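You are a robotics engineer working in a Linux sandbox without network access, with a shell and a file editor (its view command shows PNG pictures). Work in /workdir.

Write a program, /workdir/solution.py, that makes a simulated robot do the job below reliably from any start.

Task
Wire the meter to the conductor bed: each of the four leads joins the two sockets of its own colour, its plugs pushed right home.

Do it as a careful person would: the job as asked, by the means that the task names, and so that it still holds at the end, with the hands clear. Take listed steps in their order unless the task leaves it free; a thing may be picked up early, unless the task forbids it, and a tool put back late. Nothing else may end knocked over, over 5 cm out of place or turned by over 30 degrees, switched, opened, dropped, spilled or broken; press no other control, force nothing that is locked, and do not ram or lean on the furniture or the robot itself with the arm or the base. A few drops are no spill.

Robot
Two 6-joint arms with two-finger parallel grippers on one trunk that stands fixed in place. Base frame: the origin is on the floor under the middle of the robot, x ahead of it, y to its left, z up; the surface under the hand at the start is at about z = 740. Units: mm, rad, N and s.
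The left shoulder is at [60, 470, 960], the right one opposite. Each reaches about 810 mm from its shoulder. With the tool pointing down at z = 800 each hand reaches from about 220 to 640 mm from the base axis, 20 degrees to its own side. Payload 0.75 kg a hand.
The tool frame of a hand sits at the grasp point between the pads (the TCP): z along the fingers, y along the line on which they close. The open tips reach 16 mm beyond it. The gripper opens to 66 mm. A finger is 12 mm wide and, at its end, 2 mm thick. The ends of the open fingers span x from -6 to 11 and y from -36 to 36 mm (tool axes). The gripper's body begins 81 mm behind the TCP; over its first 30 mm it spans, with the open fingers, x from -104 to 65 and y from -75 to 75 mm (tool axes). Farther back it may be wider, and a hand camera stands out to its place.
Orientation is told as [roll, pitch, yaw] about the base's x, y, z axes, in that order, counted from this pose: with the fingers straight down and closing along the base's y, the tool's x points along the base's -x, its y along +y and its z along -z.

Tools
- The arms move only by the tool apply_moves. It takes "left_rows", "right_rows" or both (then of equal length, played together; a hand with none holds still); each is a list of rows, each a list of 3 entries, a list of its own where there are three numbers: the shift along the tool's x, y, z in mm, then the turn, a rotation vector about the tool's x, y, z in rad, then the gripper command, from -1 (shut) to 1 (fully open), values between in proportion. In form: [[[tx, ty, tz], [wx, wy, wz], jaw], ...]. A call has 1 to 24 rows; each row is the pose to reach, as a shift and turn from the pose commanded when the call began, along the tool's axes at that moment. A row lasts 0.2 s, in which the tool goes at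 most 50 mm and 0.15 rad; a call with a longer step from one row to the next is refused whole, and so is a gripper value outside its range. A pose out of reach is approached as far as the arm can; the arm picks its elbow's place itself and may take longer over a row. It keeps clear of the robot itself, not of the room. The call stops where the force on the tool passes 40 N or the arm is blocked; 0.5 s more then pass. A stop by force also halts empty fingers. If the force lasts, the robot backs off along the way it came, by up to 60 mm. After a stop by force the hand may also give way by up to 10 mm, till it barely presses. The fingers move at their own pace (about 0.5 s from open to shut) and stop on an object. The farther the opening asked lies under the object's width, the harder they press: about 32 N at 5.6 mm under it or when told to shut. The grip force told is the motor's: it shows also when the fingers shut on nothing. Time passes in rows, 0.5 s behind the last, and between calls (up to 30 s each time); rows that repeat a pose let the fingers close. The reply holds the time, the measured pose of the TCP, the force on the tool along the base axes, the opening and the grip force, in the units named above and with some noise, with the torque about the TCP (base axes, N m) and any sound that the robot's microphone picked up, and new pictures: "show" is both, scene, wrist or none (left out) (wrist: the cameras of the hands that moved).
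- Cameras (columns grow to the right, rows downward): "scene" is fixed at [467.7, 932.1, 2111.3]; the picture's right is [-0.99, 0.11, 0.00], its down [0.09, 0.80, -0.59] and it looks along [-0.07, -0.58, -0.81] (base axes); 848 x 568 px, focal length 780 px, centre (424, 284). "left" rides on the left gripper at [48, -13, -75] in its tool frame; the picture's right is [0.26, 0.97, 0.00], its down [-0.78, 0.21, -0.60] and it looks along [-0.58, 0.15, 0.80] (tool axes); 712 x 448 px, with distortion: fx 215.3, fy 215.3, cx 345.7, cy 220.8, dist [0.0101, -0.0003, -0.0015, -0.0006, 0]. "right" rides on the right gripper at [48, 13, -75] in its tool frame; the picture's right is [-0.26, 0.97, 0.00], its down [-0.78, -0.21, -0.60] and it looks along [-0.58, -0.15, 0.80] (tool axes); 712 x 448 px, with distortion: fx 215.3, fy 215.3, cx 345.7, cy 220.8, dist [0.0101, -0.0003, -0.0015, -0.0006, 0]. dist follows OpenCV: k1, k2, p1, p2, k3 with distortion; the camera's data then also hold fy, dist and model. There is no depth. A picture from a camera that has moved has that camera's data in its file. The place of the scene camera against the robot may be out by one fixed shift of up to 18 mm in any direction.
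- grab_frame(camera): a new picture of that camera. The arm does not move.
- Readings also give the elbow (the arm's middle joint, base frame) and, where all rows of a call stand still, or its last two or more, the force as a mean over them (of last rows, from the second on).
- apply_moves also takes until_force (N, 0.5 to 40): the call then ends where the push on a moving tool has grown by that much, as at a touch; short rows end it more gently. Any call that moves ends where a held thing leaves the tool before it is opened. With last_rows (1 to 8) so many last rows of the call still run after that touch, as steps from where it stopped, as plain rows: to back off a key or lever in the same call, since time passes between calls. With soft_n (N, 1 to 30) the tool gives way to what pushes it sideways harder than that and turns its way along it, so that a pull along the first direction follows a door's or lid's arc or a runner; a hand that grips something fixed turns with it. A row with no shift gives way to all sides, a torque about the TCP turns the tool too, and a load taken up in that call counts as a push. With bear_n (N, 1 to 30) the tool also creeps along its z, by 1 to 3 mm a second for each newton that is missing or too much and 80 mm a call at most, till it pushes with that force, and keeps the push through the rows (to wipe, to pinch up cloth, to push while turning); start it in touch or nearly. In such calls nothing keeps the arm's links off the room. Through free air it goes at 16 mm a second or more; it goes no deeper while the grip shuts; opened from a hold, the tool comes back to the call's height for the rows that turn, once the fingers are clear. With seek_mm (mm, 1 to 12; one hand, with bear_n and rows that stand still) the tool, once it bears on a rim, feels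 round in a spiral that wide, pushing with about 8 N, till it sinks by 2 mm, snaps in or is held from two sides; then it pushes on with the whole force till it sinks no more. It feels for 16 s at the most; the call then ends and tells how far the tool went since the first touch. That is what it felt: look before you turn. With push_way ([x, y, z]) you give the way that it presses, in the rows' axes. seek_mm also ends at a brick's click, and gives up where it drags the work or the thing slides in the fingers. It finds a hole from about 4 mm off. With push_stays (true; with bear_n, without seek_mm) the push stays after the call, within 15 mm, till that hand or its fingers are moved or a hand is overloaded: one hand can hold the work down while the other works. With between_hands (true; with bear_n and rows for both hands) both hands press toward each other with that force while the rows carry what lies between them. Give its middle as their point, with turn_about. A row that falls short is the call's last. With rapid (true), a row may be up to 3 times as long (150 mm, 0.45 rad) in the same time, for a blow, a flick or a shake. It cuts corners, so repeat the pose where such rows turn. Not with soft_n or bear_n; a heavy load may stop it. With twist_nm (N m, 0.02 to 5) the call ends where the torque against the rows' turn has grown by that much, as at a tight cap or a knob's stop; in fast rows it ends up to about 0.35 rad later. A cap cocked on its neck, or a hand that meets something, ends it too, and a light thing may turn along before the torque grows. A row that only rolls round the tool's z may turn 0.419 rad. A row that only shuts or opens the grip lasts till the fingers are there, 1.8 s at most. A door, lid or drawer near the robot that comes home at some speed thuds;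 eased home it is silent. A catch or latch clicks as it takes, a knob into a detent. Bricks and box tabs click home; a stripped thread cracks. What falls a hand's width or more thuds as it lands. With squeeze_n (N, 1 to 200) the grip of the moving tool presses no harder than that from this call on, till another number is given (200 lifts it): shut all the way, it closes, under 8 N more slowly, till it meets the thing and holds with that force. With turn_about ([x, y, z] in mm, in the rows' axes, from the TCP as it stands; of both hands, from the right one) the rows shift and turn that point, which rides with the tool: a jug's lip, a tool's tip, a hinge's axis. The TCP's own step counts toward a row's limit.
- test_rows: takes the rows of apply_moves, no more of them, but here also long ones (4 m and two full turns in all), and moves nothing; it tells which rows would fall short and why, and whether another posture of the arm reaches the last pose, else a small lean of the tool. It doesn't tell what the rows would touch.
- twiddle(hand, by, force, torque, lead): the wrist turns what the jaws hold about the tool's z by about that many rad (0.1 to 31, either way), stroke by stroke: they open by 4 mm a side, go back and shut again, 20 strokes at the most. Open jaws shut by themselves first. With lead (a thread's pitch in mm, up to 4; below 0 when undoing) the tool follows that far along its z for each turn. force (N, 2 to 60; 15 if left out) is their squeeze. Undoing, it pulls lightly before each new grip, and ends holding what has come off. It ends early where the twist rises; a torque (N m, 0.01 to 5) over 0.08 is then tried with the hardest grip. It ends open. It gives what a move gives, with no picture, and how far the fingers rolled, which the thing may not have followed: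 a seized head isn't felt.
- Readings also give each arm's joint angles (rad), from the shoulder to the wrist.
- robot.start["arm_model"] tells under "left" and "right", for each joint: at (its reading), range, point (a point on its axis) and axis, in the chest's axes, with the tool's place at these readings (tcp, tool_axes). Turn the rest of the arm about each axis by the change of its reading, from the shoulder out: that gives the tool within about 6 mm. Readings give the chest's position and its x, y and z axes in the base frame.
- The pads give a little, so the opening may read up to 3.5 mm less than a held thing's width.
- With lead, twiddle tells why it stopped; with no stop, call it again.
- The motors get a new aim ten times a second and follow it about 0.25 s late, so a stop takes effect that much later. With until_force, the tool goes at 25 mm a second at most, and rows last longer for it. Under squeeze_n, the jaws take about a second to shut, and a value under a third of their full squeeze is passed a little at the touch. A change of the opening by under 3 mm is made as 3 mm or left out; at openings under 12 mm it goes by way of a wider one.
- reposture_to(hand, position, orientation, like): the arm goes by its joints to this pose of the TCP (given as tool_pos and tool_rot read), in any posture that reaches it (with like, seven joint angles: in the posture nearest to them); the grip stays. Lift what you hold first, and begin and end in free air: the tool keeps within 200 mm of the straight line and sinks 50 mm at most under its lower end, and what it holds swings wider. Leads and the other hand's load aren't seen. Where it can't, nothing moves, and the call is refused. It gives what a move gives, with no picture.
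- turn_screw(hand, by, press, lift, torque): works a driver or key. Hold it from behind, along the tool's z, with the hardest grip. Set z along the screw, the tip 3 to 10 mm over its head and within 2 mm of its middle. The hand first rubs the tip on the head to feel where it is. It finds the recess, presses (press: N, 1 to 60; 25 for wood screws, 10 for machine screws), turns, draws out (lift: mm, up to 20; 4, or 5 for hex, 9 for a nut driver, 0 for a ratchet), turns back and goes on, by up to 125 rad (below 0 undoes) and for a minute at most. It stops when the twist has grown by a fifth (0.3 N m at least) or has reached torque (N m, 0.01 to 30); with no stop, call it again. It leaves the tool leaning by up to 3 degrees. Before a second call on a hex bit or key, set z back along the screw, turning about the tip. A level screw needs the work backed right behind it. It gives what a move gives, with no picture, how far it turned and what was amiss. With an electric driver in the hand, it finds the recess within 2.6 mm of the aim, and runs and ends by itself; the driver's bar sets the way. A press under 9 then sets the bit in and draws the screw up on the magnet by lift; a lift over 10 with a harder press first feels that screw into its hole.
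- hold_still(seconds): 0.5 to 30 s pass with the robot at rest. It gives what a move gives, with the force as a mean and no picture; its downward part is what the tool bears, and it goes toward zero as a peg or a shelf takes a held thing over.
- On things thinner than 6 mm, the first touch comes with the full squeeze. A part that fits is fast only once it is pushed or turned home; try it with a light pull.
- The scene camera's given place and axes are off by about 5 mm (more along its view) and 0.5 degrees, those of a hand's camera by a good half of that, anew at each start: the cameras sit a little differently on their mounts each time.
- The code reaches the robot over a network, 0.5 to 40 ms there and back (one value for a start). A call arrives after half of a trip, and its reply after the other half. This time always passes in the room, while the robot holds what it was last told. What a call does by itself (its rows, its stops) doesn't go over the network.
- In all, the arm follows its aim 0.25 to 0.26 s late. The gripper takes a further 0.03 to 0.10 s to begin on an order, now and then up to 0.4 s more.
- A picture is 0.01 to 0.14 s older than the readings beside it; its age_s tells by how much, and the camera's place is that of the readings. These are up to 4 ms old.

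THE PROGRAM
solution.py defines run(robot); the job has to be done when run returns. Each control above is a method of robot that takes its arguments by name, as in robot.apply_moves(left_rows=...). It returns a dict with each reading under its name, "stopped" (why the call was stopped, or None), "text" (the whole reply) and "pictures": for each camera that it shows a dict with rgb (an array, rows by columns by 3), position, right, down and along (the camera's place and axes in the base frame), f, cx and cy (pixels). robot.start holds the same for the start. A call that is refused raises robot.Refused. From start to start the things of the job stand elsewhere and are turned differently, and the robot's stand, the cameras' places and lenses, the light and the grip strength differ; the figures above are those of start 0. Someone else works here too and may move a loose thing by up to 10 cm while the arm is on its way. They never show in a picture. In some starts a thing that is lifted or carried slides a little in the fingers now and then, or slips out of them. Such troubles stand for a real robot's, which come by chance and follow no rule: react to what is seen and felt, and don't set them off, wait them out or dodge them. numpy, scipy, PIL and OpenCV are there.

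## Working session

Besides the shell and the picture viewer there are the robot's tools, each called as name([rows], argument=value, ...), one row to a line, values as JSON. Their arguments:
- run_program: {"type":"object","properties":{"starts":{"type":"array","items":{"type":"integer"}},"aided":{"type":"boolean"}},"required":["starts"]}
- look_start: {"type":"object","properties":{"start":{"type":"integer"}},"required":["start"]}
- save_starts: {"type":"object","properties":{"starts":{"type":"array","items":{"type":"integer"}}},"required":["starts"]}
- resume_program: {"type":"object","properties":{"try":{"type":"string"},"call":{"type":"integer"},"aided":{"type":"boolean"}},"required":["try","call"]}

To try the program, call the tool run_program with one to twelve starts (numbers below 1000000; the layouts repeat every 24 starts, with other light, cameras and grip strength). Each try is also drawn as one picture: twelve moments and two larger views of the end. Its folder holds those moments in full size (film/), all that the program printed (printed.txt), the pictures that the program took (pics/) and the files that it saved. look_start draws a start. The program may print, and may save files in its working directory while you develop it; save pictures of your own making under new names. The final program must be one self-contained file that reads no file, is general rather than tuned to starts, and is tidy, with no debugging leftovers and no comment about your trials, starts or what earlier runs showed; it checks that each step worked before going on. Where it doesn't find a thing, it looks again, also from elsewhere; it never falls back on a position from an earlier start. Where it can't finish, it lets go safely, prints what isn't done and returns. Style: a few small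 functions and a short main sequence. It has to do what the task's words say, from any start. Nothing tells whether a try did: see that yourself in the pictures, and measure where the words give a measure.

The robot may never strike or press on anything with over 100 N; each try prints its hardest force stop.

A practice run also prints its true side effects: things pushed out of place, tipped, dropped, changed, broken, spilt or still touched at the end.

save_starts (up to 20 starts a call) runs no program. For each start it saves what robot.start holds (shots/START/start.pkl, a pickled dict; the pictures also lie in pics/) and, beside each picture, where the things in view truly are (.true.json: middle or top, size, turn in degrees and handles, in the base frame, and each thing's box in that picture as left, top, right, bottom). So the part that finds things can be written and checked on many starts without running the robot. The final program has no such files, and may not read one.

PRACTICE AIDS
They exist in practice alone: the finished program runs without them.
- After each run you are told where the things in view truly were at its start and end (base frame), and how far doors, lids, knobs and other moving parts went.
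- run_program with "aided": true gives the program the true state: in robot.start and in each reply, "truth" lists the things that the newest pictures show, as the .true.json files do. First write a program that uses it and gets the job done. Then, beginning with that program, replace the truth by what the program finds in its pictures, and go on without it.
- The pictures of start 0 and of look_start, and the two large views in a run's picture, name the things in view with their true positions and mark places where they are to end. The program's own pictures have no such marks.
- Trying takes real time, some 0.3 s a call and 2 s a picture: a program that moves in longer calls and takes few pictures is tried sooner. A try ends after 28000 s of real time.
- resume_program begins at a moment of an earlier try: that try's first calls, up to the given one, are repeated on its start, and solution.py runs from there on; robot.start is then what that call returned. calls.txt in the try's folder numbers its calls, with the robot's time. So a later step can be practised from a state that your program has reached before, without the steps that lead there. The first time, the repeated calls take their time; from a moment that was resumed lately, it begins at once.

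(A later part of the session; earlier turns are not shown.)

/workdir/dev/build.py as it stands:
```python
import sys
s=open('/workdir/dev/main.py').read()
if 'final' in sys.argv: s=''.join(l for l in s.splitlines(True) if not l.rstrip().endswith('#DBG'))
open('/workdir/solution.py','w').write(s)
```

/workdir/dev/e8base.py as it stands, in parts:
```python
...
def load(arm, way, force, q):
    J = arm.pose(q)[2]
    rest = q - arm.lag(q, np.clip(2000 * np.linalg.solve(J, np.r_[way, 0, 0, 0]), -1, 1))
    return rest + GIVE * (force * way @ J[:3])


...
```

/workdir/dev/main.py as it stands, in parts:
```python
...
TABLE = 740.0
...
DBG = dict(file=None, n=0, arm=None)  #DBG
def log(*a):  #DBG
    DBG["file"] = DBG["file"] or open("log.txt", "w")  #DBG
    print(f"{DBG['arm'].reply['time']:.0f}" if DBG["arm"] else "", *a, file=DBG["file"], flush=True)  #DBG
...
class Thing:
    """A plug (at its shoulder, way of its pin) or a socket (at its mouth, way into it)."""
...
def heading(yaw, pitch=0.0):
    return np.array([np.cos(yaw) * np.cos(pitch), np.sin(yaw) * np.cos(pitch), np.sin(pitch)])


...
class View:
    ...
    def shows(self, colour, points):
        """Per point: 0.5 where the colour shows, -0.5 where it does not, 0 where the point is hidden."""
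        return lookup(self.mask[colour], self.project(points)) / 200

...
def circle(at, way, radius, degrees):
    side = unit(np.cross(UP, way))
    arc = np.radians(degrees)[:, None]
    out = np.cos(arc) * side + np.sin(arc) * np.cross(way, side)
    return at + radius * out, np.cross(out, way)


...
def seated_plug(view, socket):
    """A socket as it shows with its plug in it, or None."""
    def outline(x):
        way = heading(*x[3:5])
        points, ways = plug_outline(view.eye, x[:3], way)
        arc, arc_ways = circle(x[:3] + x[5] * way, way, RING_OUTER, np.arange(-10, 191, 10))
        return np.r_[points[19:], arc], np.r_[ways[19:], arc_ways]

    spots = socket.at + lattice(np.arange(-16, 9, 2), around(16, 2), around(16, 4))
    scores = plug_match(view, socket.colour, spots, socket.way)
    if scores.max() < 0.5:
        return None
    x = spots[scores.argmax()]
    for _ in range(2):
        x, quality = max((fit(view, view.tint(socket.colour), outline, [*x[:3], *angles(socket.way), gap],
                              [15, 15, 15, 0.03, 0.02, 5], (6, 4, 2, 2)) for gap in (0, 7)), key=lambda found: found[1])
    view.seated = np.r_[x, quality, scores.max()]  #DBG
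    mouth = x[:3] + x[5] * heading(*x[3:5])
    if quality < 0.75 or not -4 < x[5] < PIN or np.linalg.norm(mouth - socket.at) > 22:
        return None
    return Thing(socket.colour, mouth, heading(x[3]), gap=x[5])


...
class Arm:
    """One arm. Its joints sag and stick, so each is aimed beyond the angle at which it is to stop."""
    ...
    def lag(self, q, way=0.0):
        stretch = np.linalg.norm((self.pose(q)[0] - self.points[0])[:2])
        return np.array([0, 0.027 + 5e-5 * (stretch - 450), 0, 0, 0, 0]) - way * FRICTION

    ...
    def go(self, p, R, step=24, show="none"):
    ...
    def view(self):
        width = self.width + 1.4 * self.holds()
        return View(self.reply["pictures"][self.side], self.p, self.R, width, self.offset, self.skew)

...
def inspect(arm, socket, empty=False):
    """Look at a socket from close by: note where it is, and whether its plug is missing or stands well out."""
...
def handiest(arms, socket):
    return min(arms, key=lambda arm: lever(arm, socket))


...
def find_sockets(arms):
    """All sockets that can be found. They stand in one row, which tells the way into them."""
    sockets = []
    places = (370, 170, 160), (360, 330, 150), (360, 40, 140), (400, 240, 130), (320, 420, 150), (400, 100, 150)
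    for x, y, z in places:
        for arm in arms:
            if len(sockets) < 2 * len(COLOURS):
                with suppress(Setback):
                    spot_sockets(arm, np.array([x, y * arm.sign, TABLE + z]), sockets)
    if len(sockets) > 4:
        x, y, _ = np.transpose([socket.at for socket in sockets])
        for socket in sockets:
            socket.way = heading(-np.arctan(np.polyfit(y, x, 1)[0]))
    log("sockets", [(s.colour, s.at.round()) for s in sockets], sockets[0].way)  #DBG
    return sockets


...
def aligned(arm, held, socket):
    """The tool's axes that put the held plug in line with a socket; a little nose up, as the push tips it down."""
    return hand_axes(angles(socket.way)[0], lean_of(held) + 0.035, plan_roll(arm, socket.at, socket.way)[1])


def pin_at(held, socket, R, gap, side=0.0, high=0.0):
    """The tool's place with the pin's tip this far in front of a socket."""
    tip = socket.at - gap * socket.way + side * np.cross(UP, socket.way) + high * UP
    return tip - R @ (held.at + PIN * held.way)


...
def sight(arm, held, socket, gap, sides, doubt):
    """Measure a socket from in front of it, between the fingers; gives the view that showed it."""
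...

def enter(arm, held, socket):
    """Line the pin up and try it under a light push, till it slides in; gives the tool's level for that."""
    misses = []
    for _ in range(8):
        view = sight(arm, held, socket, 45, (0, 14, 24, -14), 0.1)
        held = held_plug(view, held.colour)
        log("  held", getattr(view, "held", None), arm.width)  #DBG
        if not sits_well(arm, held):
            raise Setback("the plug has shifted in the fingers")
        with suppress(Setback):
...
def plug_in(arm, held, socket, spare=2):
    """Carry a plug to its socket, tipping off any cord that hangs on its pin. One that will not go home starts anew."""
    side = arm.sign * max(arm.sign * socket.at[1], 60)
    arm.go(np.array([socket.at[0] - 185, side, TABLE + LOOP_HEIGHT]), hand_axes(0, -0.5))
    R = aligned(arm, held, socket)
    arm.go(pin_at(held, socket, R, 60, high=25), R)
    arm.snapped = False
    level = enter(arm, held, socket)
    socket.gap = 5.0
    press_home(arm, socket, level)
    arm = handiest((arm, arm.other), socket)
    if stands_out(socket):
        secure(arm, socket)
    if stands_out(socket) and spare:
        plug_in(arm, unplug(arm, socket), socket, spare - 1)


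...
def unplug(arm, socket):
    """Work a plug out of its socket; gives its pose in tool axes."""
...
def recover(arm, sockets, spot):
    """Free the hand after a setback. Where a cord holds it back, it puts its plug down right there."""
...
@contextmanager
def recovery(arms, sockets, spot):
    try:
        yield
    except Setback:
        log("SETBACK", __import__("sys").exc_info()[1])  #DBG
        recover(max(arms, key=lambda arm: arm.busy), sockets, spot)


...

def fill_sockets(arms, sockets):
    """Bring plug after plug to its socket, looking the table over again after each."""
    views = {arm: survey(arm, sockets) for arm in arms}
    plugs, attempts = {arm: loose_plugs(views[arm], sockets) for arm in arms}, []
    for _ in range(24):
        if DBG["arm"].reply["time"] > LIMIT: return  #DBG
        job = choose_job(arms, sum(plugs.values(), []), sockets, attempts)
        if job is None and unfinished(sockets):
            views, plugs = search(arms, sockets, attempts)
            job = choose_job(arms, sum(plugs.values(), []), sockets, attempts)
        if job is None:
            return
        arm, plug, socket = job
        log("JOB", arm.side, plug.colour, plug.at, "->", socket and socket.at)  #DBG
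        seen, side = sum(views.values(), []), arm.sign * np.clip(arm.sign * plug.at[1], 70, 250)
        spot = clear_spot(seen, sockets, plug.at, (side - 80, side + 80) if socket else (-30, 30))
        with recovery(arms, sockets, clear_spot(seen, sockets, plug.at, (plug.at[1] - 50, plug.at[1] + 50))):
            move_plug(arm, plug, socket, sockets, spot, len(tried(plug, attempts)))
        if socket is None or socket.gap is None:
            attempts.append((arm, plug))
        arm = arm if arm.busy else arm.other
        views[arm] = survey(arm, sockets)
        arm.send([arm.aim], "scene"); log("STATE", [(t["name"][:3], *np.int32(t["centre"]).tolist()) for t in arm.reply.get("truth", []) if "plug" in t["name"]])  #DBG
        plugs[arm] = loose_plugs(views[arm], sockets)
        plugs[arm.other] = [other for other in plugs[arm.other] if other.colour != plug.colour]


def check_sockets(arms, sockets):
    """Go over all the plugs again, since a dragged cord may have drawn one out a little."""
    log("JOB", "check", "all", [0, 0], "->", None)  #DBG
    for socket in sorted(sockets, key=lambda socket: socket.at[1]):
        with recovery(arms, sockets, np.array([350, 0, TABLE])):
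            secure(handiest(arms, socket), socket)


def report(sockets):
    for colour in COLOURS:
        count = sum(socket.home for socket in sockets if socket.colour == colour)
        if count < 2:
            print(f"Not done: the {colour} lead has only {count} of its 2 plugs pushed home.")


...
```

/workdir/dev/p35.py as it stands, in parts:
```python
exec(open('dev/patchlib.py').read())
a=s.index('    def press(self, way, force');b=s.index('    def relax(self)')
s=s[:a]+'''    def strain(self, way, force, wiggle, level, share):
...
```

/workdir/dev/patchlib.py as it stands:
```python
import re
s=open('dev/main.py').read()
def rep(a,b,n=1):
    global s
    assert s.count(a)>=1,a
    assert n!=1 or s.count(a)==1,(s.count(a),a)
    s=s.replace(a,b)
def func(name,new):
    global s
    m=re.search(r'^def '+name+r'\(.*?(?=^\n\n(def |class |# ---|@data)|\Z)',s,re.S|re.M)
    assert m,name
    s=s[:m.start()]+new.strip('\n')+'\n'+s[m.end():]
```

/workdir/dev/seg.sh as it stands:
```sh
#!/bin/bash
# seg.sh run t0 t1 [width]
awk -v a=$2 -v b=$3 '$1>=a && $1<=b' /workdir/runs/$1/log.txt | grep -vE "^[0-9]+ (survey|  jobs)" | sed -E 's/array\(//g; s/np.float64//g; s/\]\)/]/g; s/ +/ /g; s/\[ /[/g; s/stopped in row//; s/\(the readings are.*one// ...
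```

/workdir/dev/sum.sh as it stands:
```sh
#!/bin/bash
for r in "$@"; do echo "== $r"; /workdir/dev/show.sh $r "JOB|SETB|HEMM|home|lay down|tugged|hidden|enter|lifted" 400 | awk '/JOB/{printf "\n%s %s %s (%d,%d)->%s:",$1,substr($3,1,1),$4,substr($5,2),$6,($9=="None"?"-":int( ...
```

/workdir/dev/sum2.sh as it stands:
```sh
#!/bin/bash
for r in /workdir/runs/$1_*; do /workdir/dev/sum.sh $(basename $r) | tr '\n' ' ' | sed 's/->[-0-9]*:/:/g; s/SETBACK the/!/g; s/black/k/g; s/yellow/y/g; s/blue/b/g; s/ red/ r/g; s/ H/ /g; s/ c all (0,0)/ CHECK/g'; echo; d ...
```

View /workdir/view/a.png

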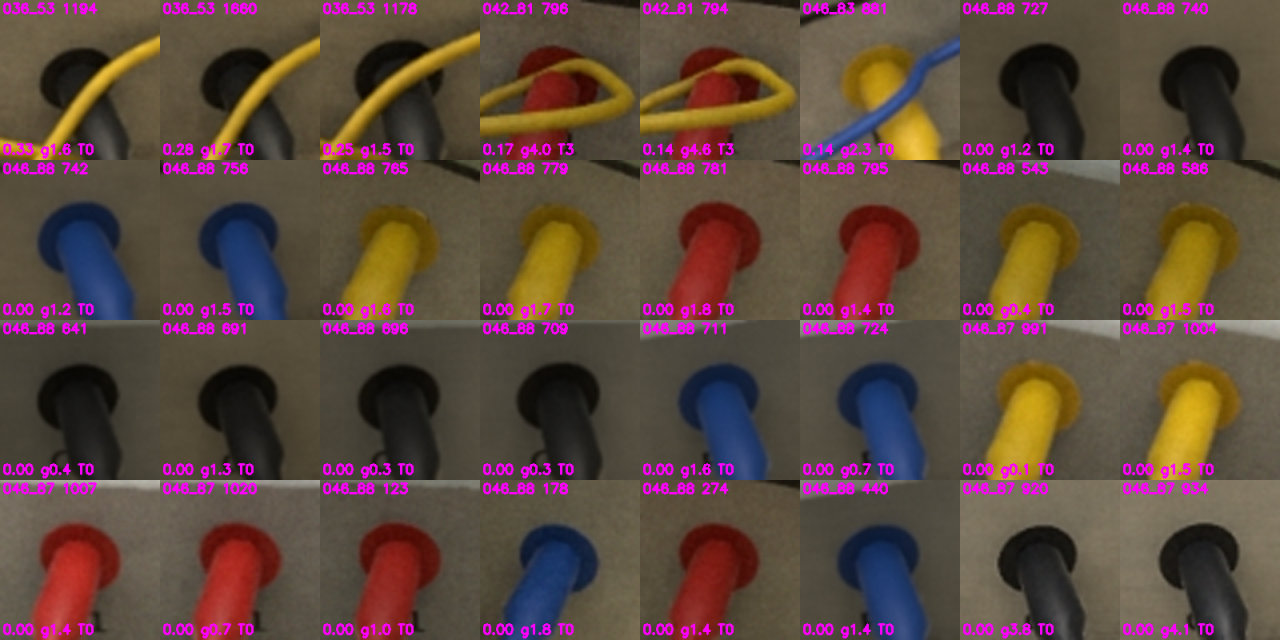

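```bash
cd /workdir && dev/seg.sh 046_start87 520 560 250; echo; dev/seg.sh 046_start88 300 350 250; echo;  dev/seg.sh 046_start84 205 245 250; dev/sum2.sh 046
```

```text
523 sight 45 0 ring [520.01 -235.94 784.28] [0. 0.01 -0. ] [1. 0.6 0. ] tip-ring [-41.76 2.59 -0. ] [0. 0.03 0.04] ([454.0, -228.0, 785.0], 82, 98.0)
523 held [23.54 -0.45 3.45 0.09 0.03 0.89 0.71] 11.3
524 sight 20 0 ring [514.85 -235.79 785.22] [0. 0. -0.] [0.86 0.47 -0.08] tip-ring [-14.05 -0.32 1.26] [0. 0.03 0.05] ([478.0, -231.0, 786.0], 86, 95.0)
531 enter [0. -0.5] [1.23 0.99 -0.33] [8.58 -5.63 1.85] [9.27 -4.92 1.01] [9.36 -4.65 0.77] [-25.2, -4.6, 5.9] ([501.0, -236.0, 786.0], 88, 92.0)
535 press 22 1 1.1 [482.7 -240.7 790.1] [-17.4, 1.8, 1.6] None ([501.0, -236.0, 785.0], 91, 89.0)
539 press 25 1 -1.1 [484.1 -241.1 790.7] [-23.9, -0.8, 0.7] None ([501.0, -236.0, 785.0], 90, 91.0)
543 press 28 1 -0.5 [487.4 -241.7 791.7] [-24.6, -1.3, 1.5] None ([501.0, -237.0, 786.0], 89, 93.0)
546 home False ([499.0, -237.0, 747.0], 90, -119.0)
548 inspect right blue [514.85 -235.79 785.22] seated [473.18 -221.1 835.29 0.11 -0.02 4.05 0.27 0.5 ] ring ([522.75, -235.93, 783.8 ], [1. , -0.03, -0.02], [1. , 1. , 0.03]) ([499.0, -237.0, 747.0], 90, -119.0)
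555 STATE [('blu', 517, -25, 782), ('blu', 499, -237, 747), ('red', 517, 75, 782), ('red', 517, 330, 782), ('bla', 517, -75, 782), ('bla', 517, -330, 782), ('yel', 321, -130, 746), ('yel', 393, -154, 746)]
555 JOB right blue [515.96 -246.66 746.2 ] -> [523.39 -234.31 784.81]
560 again 60 [([506.1 , -244.82, 749.08], -29, [1. , 0.95, 0. , 1.34])] ([499.0, -237.0, 747.0], 90, -119.0)
560 grip 52.50 [22. 10.] room 1 0.0
560 HEMMED

300 held [20.62 -0.85 -2.36 0.03 0.05 0.85 0.83] 12.2 0.0
307 sight 45 0 ring [521.38 -230.09 784.24] [-0. 0.01 -0.03] [1. 0.75 -0.04] tip-ring [-44.23 1.83 2.18] [0. 0.04 -0.03] ([453.0, -229.0, 788.0], 84, -86.0)
307 held [20.86 -1.3 -2.1 0.03 0.04 0.97 0.84] 12.0
309 sight 20 0 ring [523.4 -230.19 785.03] [0. 0. 0.] [0.97 0.67 0. ] tip-ring [-20.78 -0.04 0.98] [0. 0.06 -0.03] ([477.0, -230.0, 786.0], 82, -84.0)
320 enter [0. -0.5] [1.67 1.17 -0.3 ] [4.81 -0.72 0.28] [6.81 -0.48 1.08] [7.91 -0.57 1.09] [9.31 -0.21 1.29] [-19.0, 0.1, 5.3] ([506.0, -230.0, 786.0], 79, -85.0)
324 press 22 1 1.5 [492.3 -230.4 798.3] [-23.8, -3.6, 4.2] None ([507.0, -230.0, 786.0], 78, -83.0)
328 press 25 1 2.2 [495. -230.7 796.5] [-23.1, -2.0, 1.6] None ([507.0, -230.0, 785.0], 81, -81.0)
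332 press 28 1 0.4 [496.2 -230.6 796.5] [-30.0, -5.3, 1.6] None ([507.0, -230.0, 785.0], 80, -81.0)
334 home False ([495.0, -215.0, 749.0], 73, -106.0)
337 inspect right blue [523.4 -230.19 785.01] seated None ring ([524.1 , -228.5 , 785.94], [1. , -0.02, 0.01], [1. , 1. , 0.02]) ([495.0, -215.0, 749.0], 73, -106.0)
344 STATE [('blu', 495, -215, 749), ('blu', 517, -25, 782), ('red', 517, 330, 782), ('red', 517, 75, 782), ('bla', 401, -171, 746), ('bla', 444, -138, 746), ('yel', 244, -7, 746), ('yel', 310, 0, 746)]
344 JOB right blue [509.89 -206.21 746.2 ] -> [523.67 -227.9 785.32]
350 again 60 [([505.87, -212.73, 746.61], -2, [0.91, 0.98, 0.5 , 1.24])] ([495.0, -215.0, 749.0], 73, -106.0)
350 grip 30.57 [22. 0.] room 5 0.5

211 enter [0. -0.5] [1.14 -0.9 -0.1 ] [4.06 -0.13 -0.02] [7.88 -0.2 0.59] [9.26 -0.09 0.45] [-23.0, 9.1, 1.5] ([510.0, 76.0, 782.0], 89, 72.0)
215 press 22 1 0.4 [503.2 77.9 791.6] [-18.6, 1.8, -0.3] snap ([517.0, 75.0, 782.0], 90, 81.0)
220 home True ([517.0, 75.0, 782.0], 89, 82.0)
223 inspect left red [524.97 77.67 782.91] seated [523.76 78.33 783.94 -0.01 0. 0.96 1. 1. ] ring None ([517.0, 75.0, 782.0], 89, 82.0)
229 STATE [('blu', 517, -230, 782), ('blu', 419, -37, 746), ('red', 517, 330, 782), ('red', 517, 75, 782), ('bla', 420, 37, 746), ('bla', 471, 54, 746), ('yel', 253, -110, 746), ('yel', 304, -100, 746)]
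229 JOB right black [473.34 47.03 746.2 ] -> [523.5 -333.31 785.02]
240 again 60 [([473.86, 53.29, 742.16], 107, [0.97, 0.8 , 0. , 1.09]), ([422.41, 37.88, 739.03], 108, [1. , 0.79, 0. , 1.11])] ([471.0, 54.0, 746.0], 90, -112.0)
240 grip 66.74 [22. -30.] room 3 0.0
240 HEMMED
== 046_start53  55 l r (265,-2): e T 122 l r (342,70): e T 177 r k (437,-158): lay 223 r k (309,-95): e T 278 l b (508,167): lay 317 r y (435,-44): e T 371 r k (448,-275): e T 425 l y (394,20): e T 483 r b (409,35): e T 543 l b (489,157): lay 573 r b (412,-35): e T 621 CHECK: F F F F F F F F 
== 046_start73  55 l r (239,150): e T 113 l b (405,111): e T 168 l y (250,21): lay 198 l y (309,48): e T 251 r k (399,-109): e T 317 l r (285,91): e T 372 r k (339,-144): e F T 450 r b (381,70): e T 500 l y (385,-24): e T 543 CHECK: F F F F F F F F 
== 046_start77  54 l r (264,-3): e T 115 l r (345,66): e T 169 r k (431,-159): lay 215 r k (310,-95): e T 274 r k (390,-164): e T 328 l b (490,165): lay 365 r y (430,-50): e T 417 l y (425,-93): e F T 493 r b (408,38): e T 546 l b (499,174): lay 576 r b (396,-24): e T 624 CHECK: F F F F F F F F 
== 046_start81  53 l r (247,71): e T 115 l r (289,87): e T 168 r k (464,-2): lay 209 l b (492,112): EM SETBACK no piece of the cord can be gripped; 242 r k (426,-28): e e T 312 r k (366,82): e F T 394 r y (244,-70): EM ! fingers missed the cord; 448 l y (234,-71): lay 484 l y (309,43): e T 531 l y (363,-118): e T 587 l b (449,142): ! thing was lost from sight; 614 l b (477,105): EM tug 661 l b (343,50): e T 721 l b (517,80): EM^^^^ e T 806 r b (358,-233): e T 850 CHECK: F F F F F F F F 
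== 046_start82  54 l r (250,60): e T 113 l r (306,53): e T 163 r b (410,-36): e T 221 r b (394,21): e T 274 r y (398,-148): e e T 342 r k (440,-49): e T 402 r y (281,-102): lay 435 l y (327,43): e T 486 r k (360,-10): ! plug is not where it was seen; 510 r k (364,5): ! plug is not where it was seen; 530 l k (372,8): EM^^^^ e T 609 r k (427,-92): e F T 678 CHECK: F F F F F F F F 
== 046_start83  55 l r (270,69): e T 117 l r (319,42): e T 173 r k (453,-136): ! move was stopped; 205 l b (518,101): ! move was stopped; 239 r y (397,-40): e T 294 l y (432,37): e T 349 l b (556,120): EM tug 392 r b (459,7): e T 443 l b (472,76): lay 475 r b (317,-64): e T 529 r k (450,-235): e T 599 r k (466,-191): EM^^^^ e T 703 r k (333,-144): e T 750 CHECK: F F F F F F F F F F 
== 046_start84  57 l r (270,136): e T 116 r b (324,-14): e T 174 l r (320,165): e T 229 r k (473,47): EM ! place is out of reach; 267 r b (432,-24): lay 297 r b (413,-90): e e T 369 r y (248,-150): e T 417 r y (414,-142): lay 443 l y (315,48): e T 495 r k (472,69): EM tug 546 r k (291,-68): e T 601 l k (466,37): EM^^^^ e T 675 r k (334,-251): e T 720 CHECK: F F F F F F F F 
== 046_start85  55 r k (425,-67): e T 110 l r (331,32): e T 167 r y (252,-34): ! plug has shifted in the fingers; 214 r k (361,-73): e T 266 l y (418,8): e T 323 l y (366,-19): e T 377 l b (453,118): e T 441 l r (370,63): e e T 538 l b (482,58): EM^^^^ e T 643 r b (440,-102): EM^^^^ e T 717 r b (366,-149): e T 770 CHECK: F F F F F F F F F F 
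== 046_start86  96 l r (287,55): e T 156 l r (343,125): e T 210 r k (329,-40): e T 272 r k (401,-48): e T 332 l b (493,-73): lay 370 r b (440,-57): e T 423 r y (464,-278): e T 476 r b (366,-218): e T 530 r y (337,-288): lay 567 l y (323,-25): e T 615 CHECK: F F F F F F F F 
== 046_start87  55 r k (494,-38): e e T 133 r k (408,-50): e T 191 l b (503,188): lay 228 l b (434,166): e T 288 l r (403,45): e F T 370 l r (328,79): e T 420 r b (485,-40): EM^^^^ e T 501 r b (346,-205): e F 555 r b (515,-246): EM^^^^ e F T 660 r y (329,-125): EM tug 698 r y (312,-59): e T 754 r y (439,-239): lay 785 l y (336,19): e T 841 r b (380,-65): e T 885 CHECK: F F F F F F F F 
== 046_start88  55 l r (262,108): e e T 130 l b (437,72): e T 185 r b (427,69): lay 223 l r (319,115): e T 280 r b (407,-74): e F 344 r b (509,-206): e ! plug has shifted in the fingers; 395 r b (383,-194): e T 447 r k (452,-125): ! plug has shifted in the fingers; 497 l y (245,11): e T 550 l y (402,11): e T 593 r k (324,-62): e T 649 r k (285,-137): e T 692 CHECK: F F F F F F F F 
== 046_start89  56 r k (430,-161): e T 110 r k (442,-135): e T 164 r y (289,-29): e T 215 l r (342,181): e T 270 l b (405,81): e e T 338 l r (395,190): e T 386 r b (437,23): e T 466 l y (202,48): e T 519 CHECK: F F F F F F F F 
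```

```bash
cd /workdir && cat > /tmp/p.py <<'EOF'
exec(open('dev/patchlib.py').read())
rep('''    """A socket as it shows with its plug in it, or None."""''','''    """A socket as it shows with its plug in it, or None. A cord across its ring may be pinched, so adds to the gap."""''')
rep('''    return Thing(socket.colour, mouth, heading(x[3]), gap=x[5])
''','''    ring = view.shows(socket.colour, circle(mouth, heading(*x[3:5]), 8, np.arange(0, 360, 10))[0])
    view.seated = np.r_[view.seated, (ring < 0).mean()]  #DBG
    return Thing(socket.colour, mouth, heading(x[3]), gap=x[5] + 3 * ((ring < 0).mean() > 0.05))
''')
rep('''def enter(arm, held, socket):
''','''def hop(arm, held, socket, gaps):
    """Go from one gap to the next above the socket's level, over any cord that runs across in front of it."""
    for gap in gaps:
        R = aligned(arm, held, socket)
        arm.go(pin_at(held, socket, R, gap, high=20), R, 8)


def enter(arm, held, socket, from_above):
''')
rep('''        with suppress(Setback):
            sight(arm, held, socket, 20, (0, 5, 9), 0.005)
''','''        hop(arm, held, socket, (45, 20) if from_above else ())
        with suppress(Setback):
            sight(arm, held, socket, 20, (0, 5, 9), 0.005)
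        hop(arm, held, socket, (20, 6) if from_above else ())
''')
rep('''    level = enter(arm, held, socket)
''','''    level = enter(arm, held, socket, from_above=spare == 1)
''')
rep('''def check_sockets(arms, sockets):''','''def redo_sockets(arms, sockets):
    """Take out the plugs that would not go home, and put them in afresh."""
    for socket in filter(stands_out, sockets):
        log("JOB", "redo", socket.colour, socket.at, "->", None)  #DBG
        arm = handiest(arms, socket)
        with recovery(arms, sockets):
            plug_in(arm, unplug(arm, socket), socket, spare=1)


def check_sockets(arms, sockets):''')
rep('''with recovery(arms, sockets, np.array([350, 0, TABLE])):''','''with recovery(arms, sockets):''')
rep('''def recovery(arms, sockets, spot):''','''def recovery(arms, sockets, spot=(350.0, 0.0, TABLE)):''')
rep('''recover(max(arms, key=lambda arm: arm.busy), sockets, spot)''','''recover(max(arms, key=lambda arm: arm.busy), sockets, np.array(spot))''')
rep('''            fill_sockets(arms, sockets)
            check''','''            redo_sockets(arms, sockets)
            fill_sockets(arms, sockets)
            check''')
open('dev/main.py','w').write(s)
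EOF
python3 /tmp/p.py; cat dev/e8base.py dev/e8.py; awk '$2>700 && $2<712' runs/046_start83/calls.txt | cut -c1-100; head -3 runs/046_start83/log.txt; grep sockets runs/046_start83/log.txt
```

```text
def resume(robot, side, jaw=0):
    st = pickle.load(open('/workdir/shots/0/start.pkl', 'rb'))
    for k in ('arm_model', 'chest position'): robot.start.setdefault(k, st[k])
    arms = left, right = Arm(robot, "left"), Arm(robot, "right")
    left.other, right.other = right, left
    a = left if side == 'left' else right
    a.jaw = jaw; a.aim = a.q - a.lag(a.q); a.note(robot.start)
    return a

def load(arm, way, force, q):
    J = arm.pose(q)[2]
    rest = q - arm.lag(q, np.clip(2000 * np.linalg.solve(J, np.r_[way, 0, 0, 0]), -1, 1))
    return rest + GIVE * (force * way @ J[:3])


def press2(self, way, force, wiggle=0.0, comp=0.0):
    J = self.pose(self.q)[2]
    rest = self.q - self.lag(self.q, np.clip(2000 * np.linalg.solve(J, np.r_[way, 0, 0, 0]), -1, 1) * [1, comp, comp, 1, 1, 1])
    side, aims = np.cross(UP, way), []
    for phase in np.linspace(0, 2 * np.pi, 13 if wiggle else 1):
        load = force * way + wiggle * (0.5 * np.sin(2 * phase) * side - np.sin(phase) * UP)
        torque = load @ J[:3, 0]
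        load -= side * (torque - np.clip(torque, -SWING, SWING)) / (side @ J[:3, 0])
        aims.append(rest + GIVE * (load @ J[:3]))
    return self.send([*np.linspace(self.aim, aims[0], 4)[1:], *aims, aims[-1]])


def press3(self, way, force, wiggle=0.0, comp=1.0, yaw=0.05):
    J = self.pose(self.q)[2]
    rest = self.q - self.lag(self.q, np.clip(2000 * np.linalg.solve(J, np.r_[way, 0, 0, 0]), -1, 1) * [1, comp, comp, 1, 1, 1])
    side, aims = np.cross(UP, way), []
    swivel = np.linalg.solve(J, np.r_[-25 * side, 200 * UP])
    for phase in np.linspace(0, 2 * np.pi, 13 if wiggle else 1):
        load = force * way + wiggle * (0.5 * np.sin(2 * phase) * side - np.sin(phase) * UP)
        torque = load @ J[:3, 0]
        load -= side * (torque - np.clip(torque, -SWING, SWING)) / (side @ J[:3, 0])
        aims.append(rest + GIVE * (load @ J[:3]) + swivel * yaw * np.sin(2 * phase))
    return self.send([*np.linspace(self.aim, aims[0], 4)[1:], *aims, aims[-1]])

def run(robot):
    side = 'left' if robot.start['left_tool_pos'][2] < 850 else 'right'
    arm = resume(robot, side); arm.busy = True
    x, y = {702: (472, -27), 761: (522, 80), 576: (522, -376), 567: (525, -20)}[round(robot.start['time'])]
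    arm.look(np.array([x - 180, arm.sign * max(arm.sign * y, 60), TABLE + 130]), hand_axes(0, -0.5))
    arm.send([arm.aim], "scene")
    arm.go(np.array([x - 95, y, 823]), hand_axes(0, LEAN))
    arm.look(np.array([x - 80, y, 798]), hand_axes(0, LEAN))
    arm.send([arm.aim], "scene")
325 700.7 s apply_moves
326 702.7 s apply_moves
327 703.4 s apply_moves
328 708.6 s apply_moves
329 710.5 s apply_moves
0 left [-5.91 -0.03  3.97]
0 right [ 1.46 -0.87 -0.87]
6 rings left [('blue', array([506., -84., 791.])), ('black', array([ 506., -134.,  791.])), ('red', array([519., 265., 777.])), ('red', array([512.,  12., 786.])), ('yellow', array([510., -38., 787.])), ('yellow', array([518., 166., 779.]))]
35 sockets [('red', array([520., 272., 785.])), ('yellow', array([522., 173., 785.])), ('red', array([521.,  17., 786.])), ('yellow', array([521., -32., 786.])), ('black', array([ 521., -375.,  784.])), ('blue', array([ 522., -276.,  784.])), ('black', array([ 521., -122.,  785.])), ('blue', array([523., -71., 785.]))] [1. 0. 0.]
```

```bash
cd /workdir && cat > dev/e9.py <<'EOF'

def run(robot):
    st = pickle.load(open('/workdir/shots/0/start.pkl', 'rb'))
    for k in ('arm_model', 'chest position'): robot.start.setdefault(k, st[k])
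    arms = left, right = Arm(robot, "left"), Arm(robot, "right")
    left.other, right.other = right, left
    left.offset, right.offset = np.array([-5.91, -0.03, 3.97]), np.array([1.46, -0.87, -0.87])
    for a in arms: a.jaw = 0; a.aim = a.q - a.lag(a.q)
    right.busy = True
    S = [('red', 520, 272), ('yellow', 522, 173), ('red', 521, 20), ('yellow', 521, -29), ('black', 522, -376), ('blue', 522, -276), ('black', 521, -122), ('blue', 523, -71)]
    sockets = [Thing(c, np.array([x, y, 785.]), heading(0), gap=1., snapped=True, home=True) for c, x, y in S]
    sockets[6].gap, sockets[6].snapped, sockets[6].home = None, False, False
    inspect(right, sockets[4])
    for _ in range(2):
        if not all(socket.home for socket in sockets):
            redo_sockets(arms, sockets)
            fill_sockets(arms, sockets)
            check_sockets(arms, [s for s in sockets if -130 < s.at[1] < 0])
    report(sockets)
EOF
cat dev/main.py dev/e9.py > solution.py
```

```text
(no output)
```

resume_program(try="046_start83", call=327, aided=true)

```text
start 83: the program ran to its end; ended at 958 s after 133 calls; force stops 3, the hardest at 40 N; side effects: none; picture: runs/047_start83/film.png
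truly, at the start (base frame, mm): blue meter lead middle [401.0, 219.0, 743.0]; blue banana plug middle [465.0, 73.0, 746.0], turned 19.0 degrees; blue banana plug middle [510.0, 103.0, 746.0], turned -167.0 degrees; red meter lead middle [375.0, 210.0, 745.0]; red banana plug middle [272.0, 88.0, 746.0], turned -36.0 degrees; red banana plug middle [316.0, 63.0, 746.0], turned -23.0 degrees; black meter lead middle [515.0, -270.0, 783.0]; black banana plug middle [407.0, -174.0, 746.0], turned -140.0 degrees; black banana plug middle [451.0, -142.0, 746.0], turned 23.0 degrees; yellow meter lead middle [339.0, -199.0, 743.0]; yellow banana plug middle [339.0, -40.0, 746.0], turned -87.0 degrees; yellow banana plug middle [392.0, -50.0, 746.0], turned -37.0 degrees
truly, at the end (base frame, mm): blue meter lead middle [469.0, -93.0, 780.0]; blue banana plug middle [517.0, -280.0, 782.0], turned -37.0 degrees; blue banana plug middle [517.0, -75.0, 782.0], turned 64.0 degrees; red meter lead middle [454.0, 122.0, 770.0]; red banana plug middle [517.0, 25.0, 782.0], turned 91.0 degrees; red banana plug middle [517.0, 279.0, 782.0], turned -92.0 degrees; black meter lead middle [405.0, -250.0, 769.0]; black banana plug middle [517.0, -125.0, 782.0], turned -91.0 degrees; yellow meter lead middle [371.0, 73.0, 756.0]; yellow banana plug middle [517.0, 180.0, 782.0], turned 85.0 degrees; yellow banana plug middle [517.0, -25.0, 782.0], turned -93.0 degrees
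```

```bash
cd /workdir; dev/seg.sh 047_start83 720 900 230 | grep -v " held "
```

```text
725 JOB right black [328.46 -144.32 746.2 ] -> [521. -122. 785.]
731 again 60 [([326.69, -144.57, 741.45], 74, [1. , 0.97, 0. , 1.34])] ([325.0, -152.0, 746.0], 90, -15.0)
731 grip 10.0 [22. 10.] room 66 0.0
733 again 24 [([325.72, -146.03, 743.85], 74, [1. , 0.94, 0. , 1.28])] ([325.0, -152.0, 746.0], 90, -15.0)
735 down 2.5 [1.76 -0.52 2.57] [-0.8, -5.7, 19.0]
737 shut [2.96 0.08 1.37] 11.5 25.8
748 sight 45 0 ring [519.27 -121.94 783.95] [-0. 0.02 0. ] [1. 0.6 -0.15] tip-ring [-43.08 0.94 4.03] [0. 0. -0.02] ([455.0, -123.0, 787.0], 95, -95.0)
750 sight 20 0 ring [520.02 -123.14 783.79] [-0. -0. 0.] [1. 0.6 -0.1] tip-ring [-20.51 0.3 0.26] [-0. -0. -0.] ([478.0, -126.0, 783.0], 92, -91.0)
757 enter [0. -0.5] [0.05 0.03 -0.86] [3.04 -0.71 -0.4 ] [5.76 -0.06 -0.1 ] [11.26 0.13 0.85] [-13.9, -0.4, -2.8] ([510.0, -126.0, 782.0], 90, -88.0)
761 press 22 1 1.3 [502.4 -124.1 795.4] [-16.7, 1.7, 2.4] None ([515.0, -126.0, 782.0], 91, -89.0)
765 press 25 1 1.0 [504. -123.8 794.9] [-30.9, -6.8, 4.4] None ([515.0, -125.0, 782.0], 91, -90.0)
768 STOP  10 (right hand): the force on the tool passed its limit at 40 N  [503.8 -123.1 794.7]
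772 press 28 0.5 0.3 [504.8 -123.7 794.8] [-33.5, -9.7, 3.7] None ([515.0, -125.0, 782.0], 91, -90.0)
775 home False ([514.0, -125.0, 782.0], 90, -90.0)
778 inspect right black [520.02 -123.12 783.79] seated [518. -123.32 782.69 -0.01 -0. 5.51 0.92 0.89 0.11] ring None ([514.0, -125.0, 782.0], 90, -90.0)
779 inspect right black [523.5 -122.66 782.69] seated [518.4 -122.5 783.34 -0. -0. 4.09 0.88 0.89 0.11] ring None ([514.0, -125.0, 782.0], 90, -90.0)
787 press 22 1 0.0 [498.2 -122.6 792.4] [-18.8, 0.8, 2.7] None ([515.0, -125.0, 782.0], 90, -91.0)
791 press 25 1 0.0 [498.7 -122.6 792.9] [-27.4, -5.3, 3.8] None ([515.0, -125.0, 782.0], 89, -90.0)
795 press 28 1 0.5 [499.3 -122.6 792.3] [-23.0, 1.8, 3.4] None ([515.0, -125.0, 782.0], 90, -91.0)
798 home False ([514.0, -125.0, 782.0], 90, -90.0)
800 inspect right black [522.49 -122.46 783.33] seated [518.23 -122.37 783.29 -0. -0. 4.69 0.9 0.88 0.11] ring None ([514.0, -125.0, 782.0], 90, -90.0)
809 press 22 1 0.0 [497.3 -122.6 791.6] [-24.4, -3.7, 1.7] None ([515.0, -125.0, 782.0], 91, -91.0)
813 press 25 1 -0.3 [497.8 -122.6 791.8] [-26.6, -4.6, 2.1] None ([515.0, -125.0, 782.0], 90, -91.0)
817 press 28 1 -0.1 [498.5 -122.5 792. ] [-25.8, -0.9, 4.2] None ([515.0, -125.0, 782.0], 90, -91.0)
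819 home False ([514.0, -125.0, 782.0], 90, -90.0)
822 inspect right black [522.92 -122.15 783.28] seated [519.03 -122.32 782.83 -0.01 -0. 4.51 0.92 0.9 0.14] ring None ([514.0, -125.0, 782.0], 90, -90.0)
831 press 22 1 0.0 [497.9 -122.5 790.8] [-18.6, 0.5, 3.1] None ([515.0, -125.0, 782.0], 91, -92.0)
835 press 25 1 -0.7 [498.6 -122.5 791.4] [-24.9, -1.4, 3.4] snap ([515.0, -125.0, 782.0], 90, -91.0)
838 home True ([514.0, -125.0, 782.0], 90, -90.0)
841 inspect right black [523.54 -122.06 782.82] seated [518.91 -122.12 782.62 -0.01 -0. 5.02 0.94 0.9 0.11] ring None ([514.0, -125.0, 782.0], 90, -90.0)
843 inspect right black [523.93 -121.69 782.61] seated [518.75 -121.69 782.92 0. 0.01 4.9 0.92 0.87 0.11] ring None ([514.0, -125.0, 782.0], 90, -90.0)
851 pull 14 1 0.0 [-27.7 23.6 -1.9] 11.5 [3.7, 5.2, -2.4]
860 sight 45 0 ring [519.26 -121.43 783.74] [-0. 0.01 -0.01] [1. 0.6 -0.14] tip-ring [-41.19 -0.99 -0.18] [0. -0. -0.03] ([460.0, -125.0, 784.0], 99, -100.0)
864 sight 20 0 ring [519.85 -122.6 784.64] [-0. -0. 0.] [1. 0.62 -0.11] tip-ring [-21.05 -0.84 -2.31] [0. 0. -0.02] ([478.0, -126.0, 781.0], 92, -93.0)
874 enter [0. -0.5] [0.92 1.87 0.77] [2.61 0.76 0.83] [2.71 0.71 0.73] [2.79 0.6 0.46] [-18.8, -2.7, 3.7] ([501.0, -124.0, 783.0], 92, -94.0)
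878 sight 45 0 ring [520.53 -123.07 784.27] [-0. -0. -0.] [1. 0.6 -0.14] tip-ring [-45.69 0.05 1.21] [0. 0. -0.02] ([454.0, -125.0, 784.0], 93, -93.0)
883 sight 20 0 ring [520.14 -122.81 784.71] [-0. 0. 0.] [1. 0.59 -0.14] tip-ring [-19.84 -2.81 -0.52] [0. 0.01 -0.02] ([479.0, -127.0, 782.0], 92, -93.0)
893 enter [0. -1.5] [0.19 1.13 -0.99] [3.57 -1.73 -0.97] [4.37 -1.1 -1.17] [10.47 -1.61 1.22] [-14.1, -1.0, -1.0] ([509.0, -126.0, 783.0], 88, -87.0)
897 press 22 1 1.9 [497.8 -124.5 795.6] [-18.2, -1.4, -1.4] None ([515.0, -126.0, 782.0], 89, -87.0)
```

```bash
cd /workdir && dev/seg.sh 047_start83 895 960 200 | grep -v " held "
```

```text
897 press 22 1 1.9 [497.8 -124.5 795.6] [-18.2, -1.4, -1.4] None ([515.0, -126.0, 782.0], 89, -87.0)
901 press 25 1 1.8 [500.4 -124.1 794.4] [-20.4, 1.4, 2.5] snap ([517.0, -125.0, 782.0], 90, -90.0)
905 home True ([517.0, -125.0, 782.0], 90, -90.0)
907 inspect right black [520.14 -122.82 784.7 ] seated [519.48 -122.41 783.39 -0.01 0. 4.09 0.82 0.93 0. ] ring None ([517.0, -125.0, 782.0], 90, -90.0)
909 STATE [('blu', 517, -280, 782), ('blu', 517, -75, 782), ('red', 517, 25, 782), ('red', 517, 279, 782), ('bla', 517, -380, 782), ('bla', 517, -125, 782), ('yel', 517, 180, 782), ('yel', 517, -25, 7
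909 JOB check all [0, 0] -> None
910 inspect right black [523.58 -121.89 783.4 ] seated [519.51 -122.02 783.31 0. 0. 3.99 0.88 0.93 0. ] ring None ([517.0, -125.0, 782.0], 90, -90.0)
918 press 22 1 0.0 [500.5 -122.8 792.5] [-24.1, -4.5, 3.4] None ([517.0, -125.0, 782.0], 90, -91.0)
921 home False ([517.0, -125.0, 782.0], 90, -91.0)
924 inspect right black [523.5 -122.14 783.33] seated [520.6 -121.8 783.95 -0.01 0. 2.11 0.96 0.9 0. ] ring None ([517.0, -125.0, 782.0], 90, -91.0)
926 inspect right blue [523. -71. 785.] seated [521.29 -71.58 783.95 -0. -0.01 1.93 0.9 0.99 0. ] ring None ([517.0, -75.0, 782.0], 90, 85.0)
934 press 22 1 0.0 [501.6 -72.5 793.6] [-17.5, 2.5, 5.4] None ([517.0, -75.0, 782.0], 91, 49.0)
936 home False ([517.0, -75.0, 782.0], 91, 60.0)
939 inspect right blue [523.22 -71.36 783.94] seated [521.46 -71.52 783.9 -0.01 -0.01 1.08 0.98 0.99 0. ] ring None ([517.0, -75.0, 782.0], 91, 60.0)
941 inspect right yellow [521. -29. 785.] seated [531.2 -20.62 782.62 0.02 0. -6.65 0.71 0.91] ring None ([517.0, -25.0, 782.0], 91, -94.0)
942 inspect right yellow [521. -29. 785.] seated [530.84 -20.92 781.68 0.01 -0. -4.58 0.76 0.9 ] ring None ([517.0, -25.0, 782.0], 91, -94.0)
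944 inspect right yellow [521. -29. 785.] seated [520.94 -21.17 782.93 0.03 0.01 2.81 0.92 0.93 0. ] ring None ([517.0, -25.0, 782.0], 91, -94.0)
953 press 22 1 0.0 [502.4 -24.5 792.5] [-31.7, -15.4, 2.0] None ([517.0, -25.0, 782.0], 91, -94.0)
955 home False ([517.0, -25.0, 782.0], 90, -93.0)
958 inspect right yellow [524.32 -22.64 782.95] seated [522.14 -22.43 782.48 -0.02 0.01 2.02 0.88 0.93 0. ] ring None ([517.0, -25.0, 782.0], 90, -93.0)
```

```bash
cd /workdir && python3 dev/build.py && cp dev/main.py dev/main_048.py && awk 'length>120 && !/#DBG/' dev/main.py
```

```text
(no output)
```

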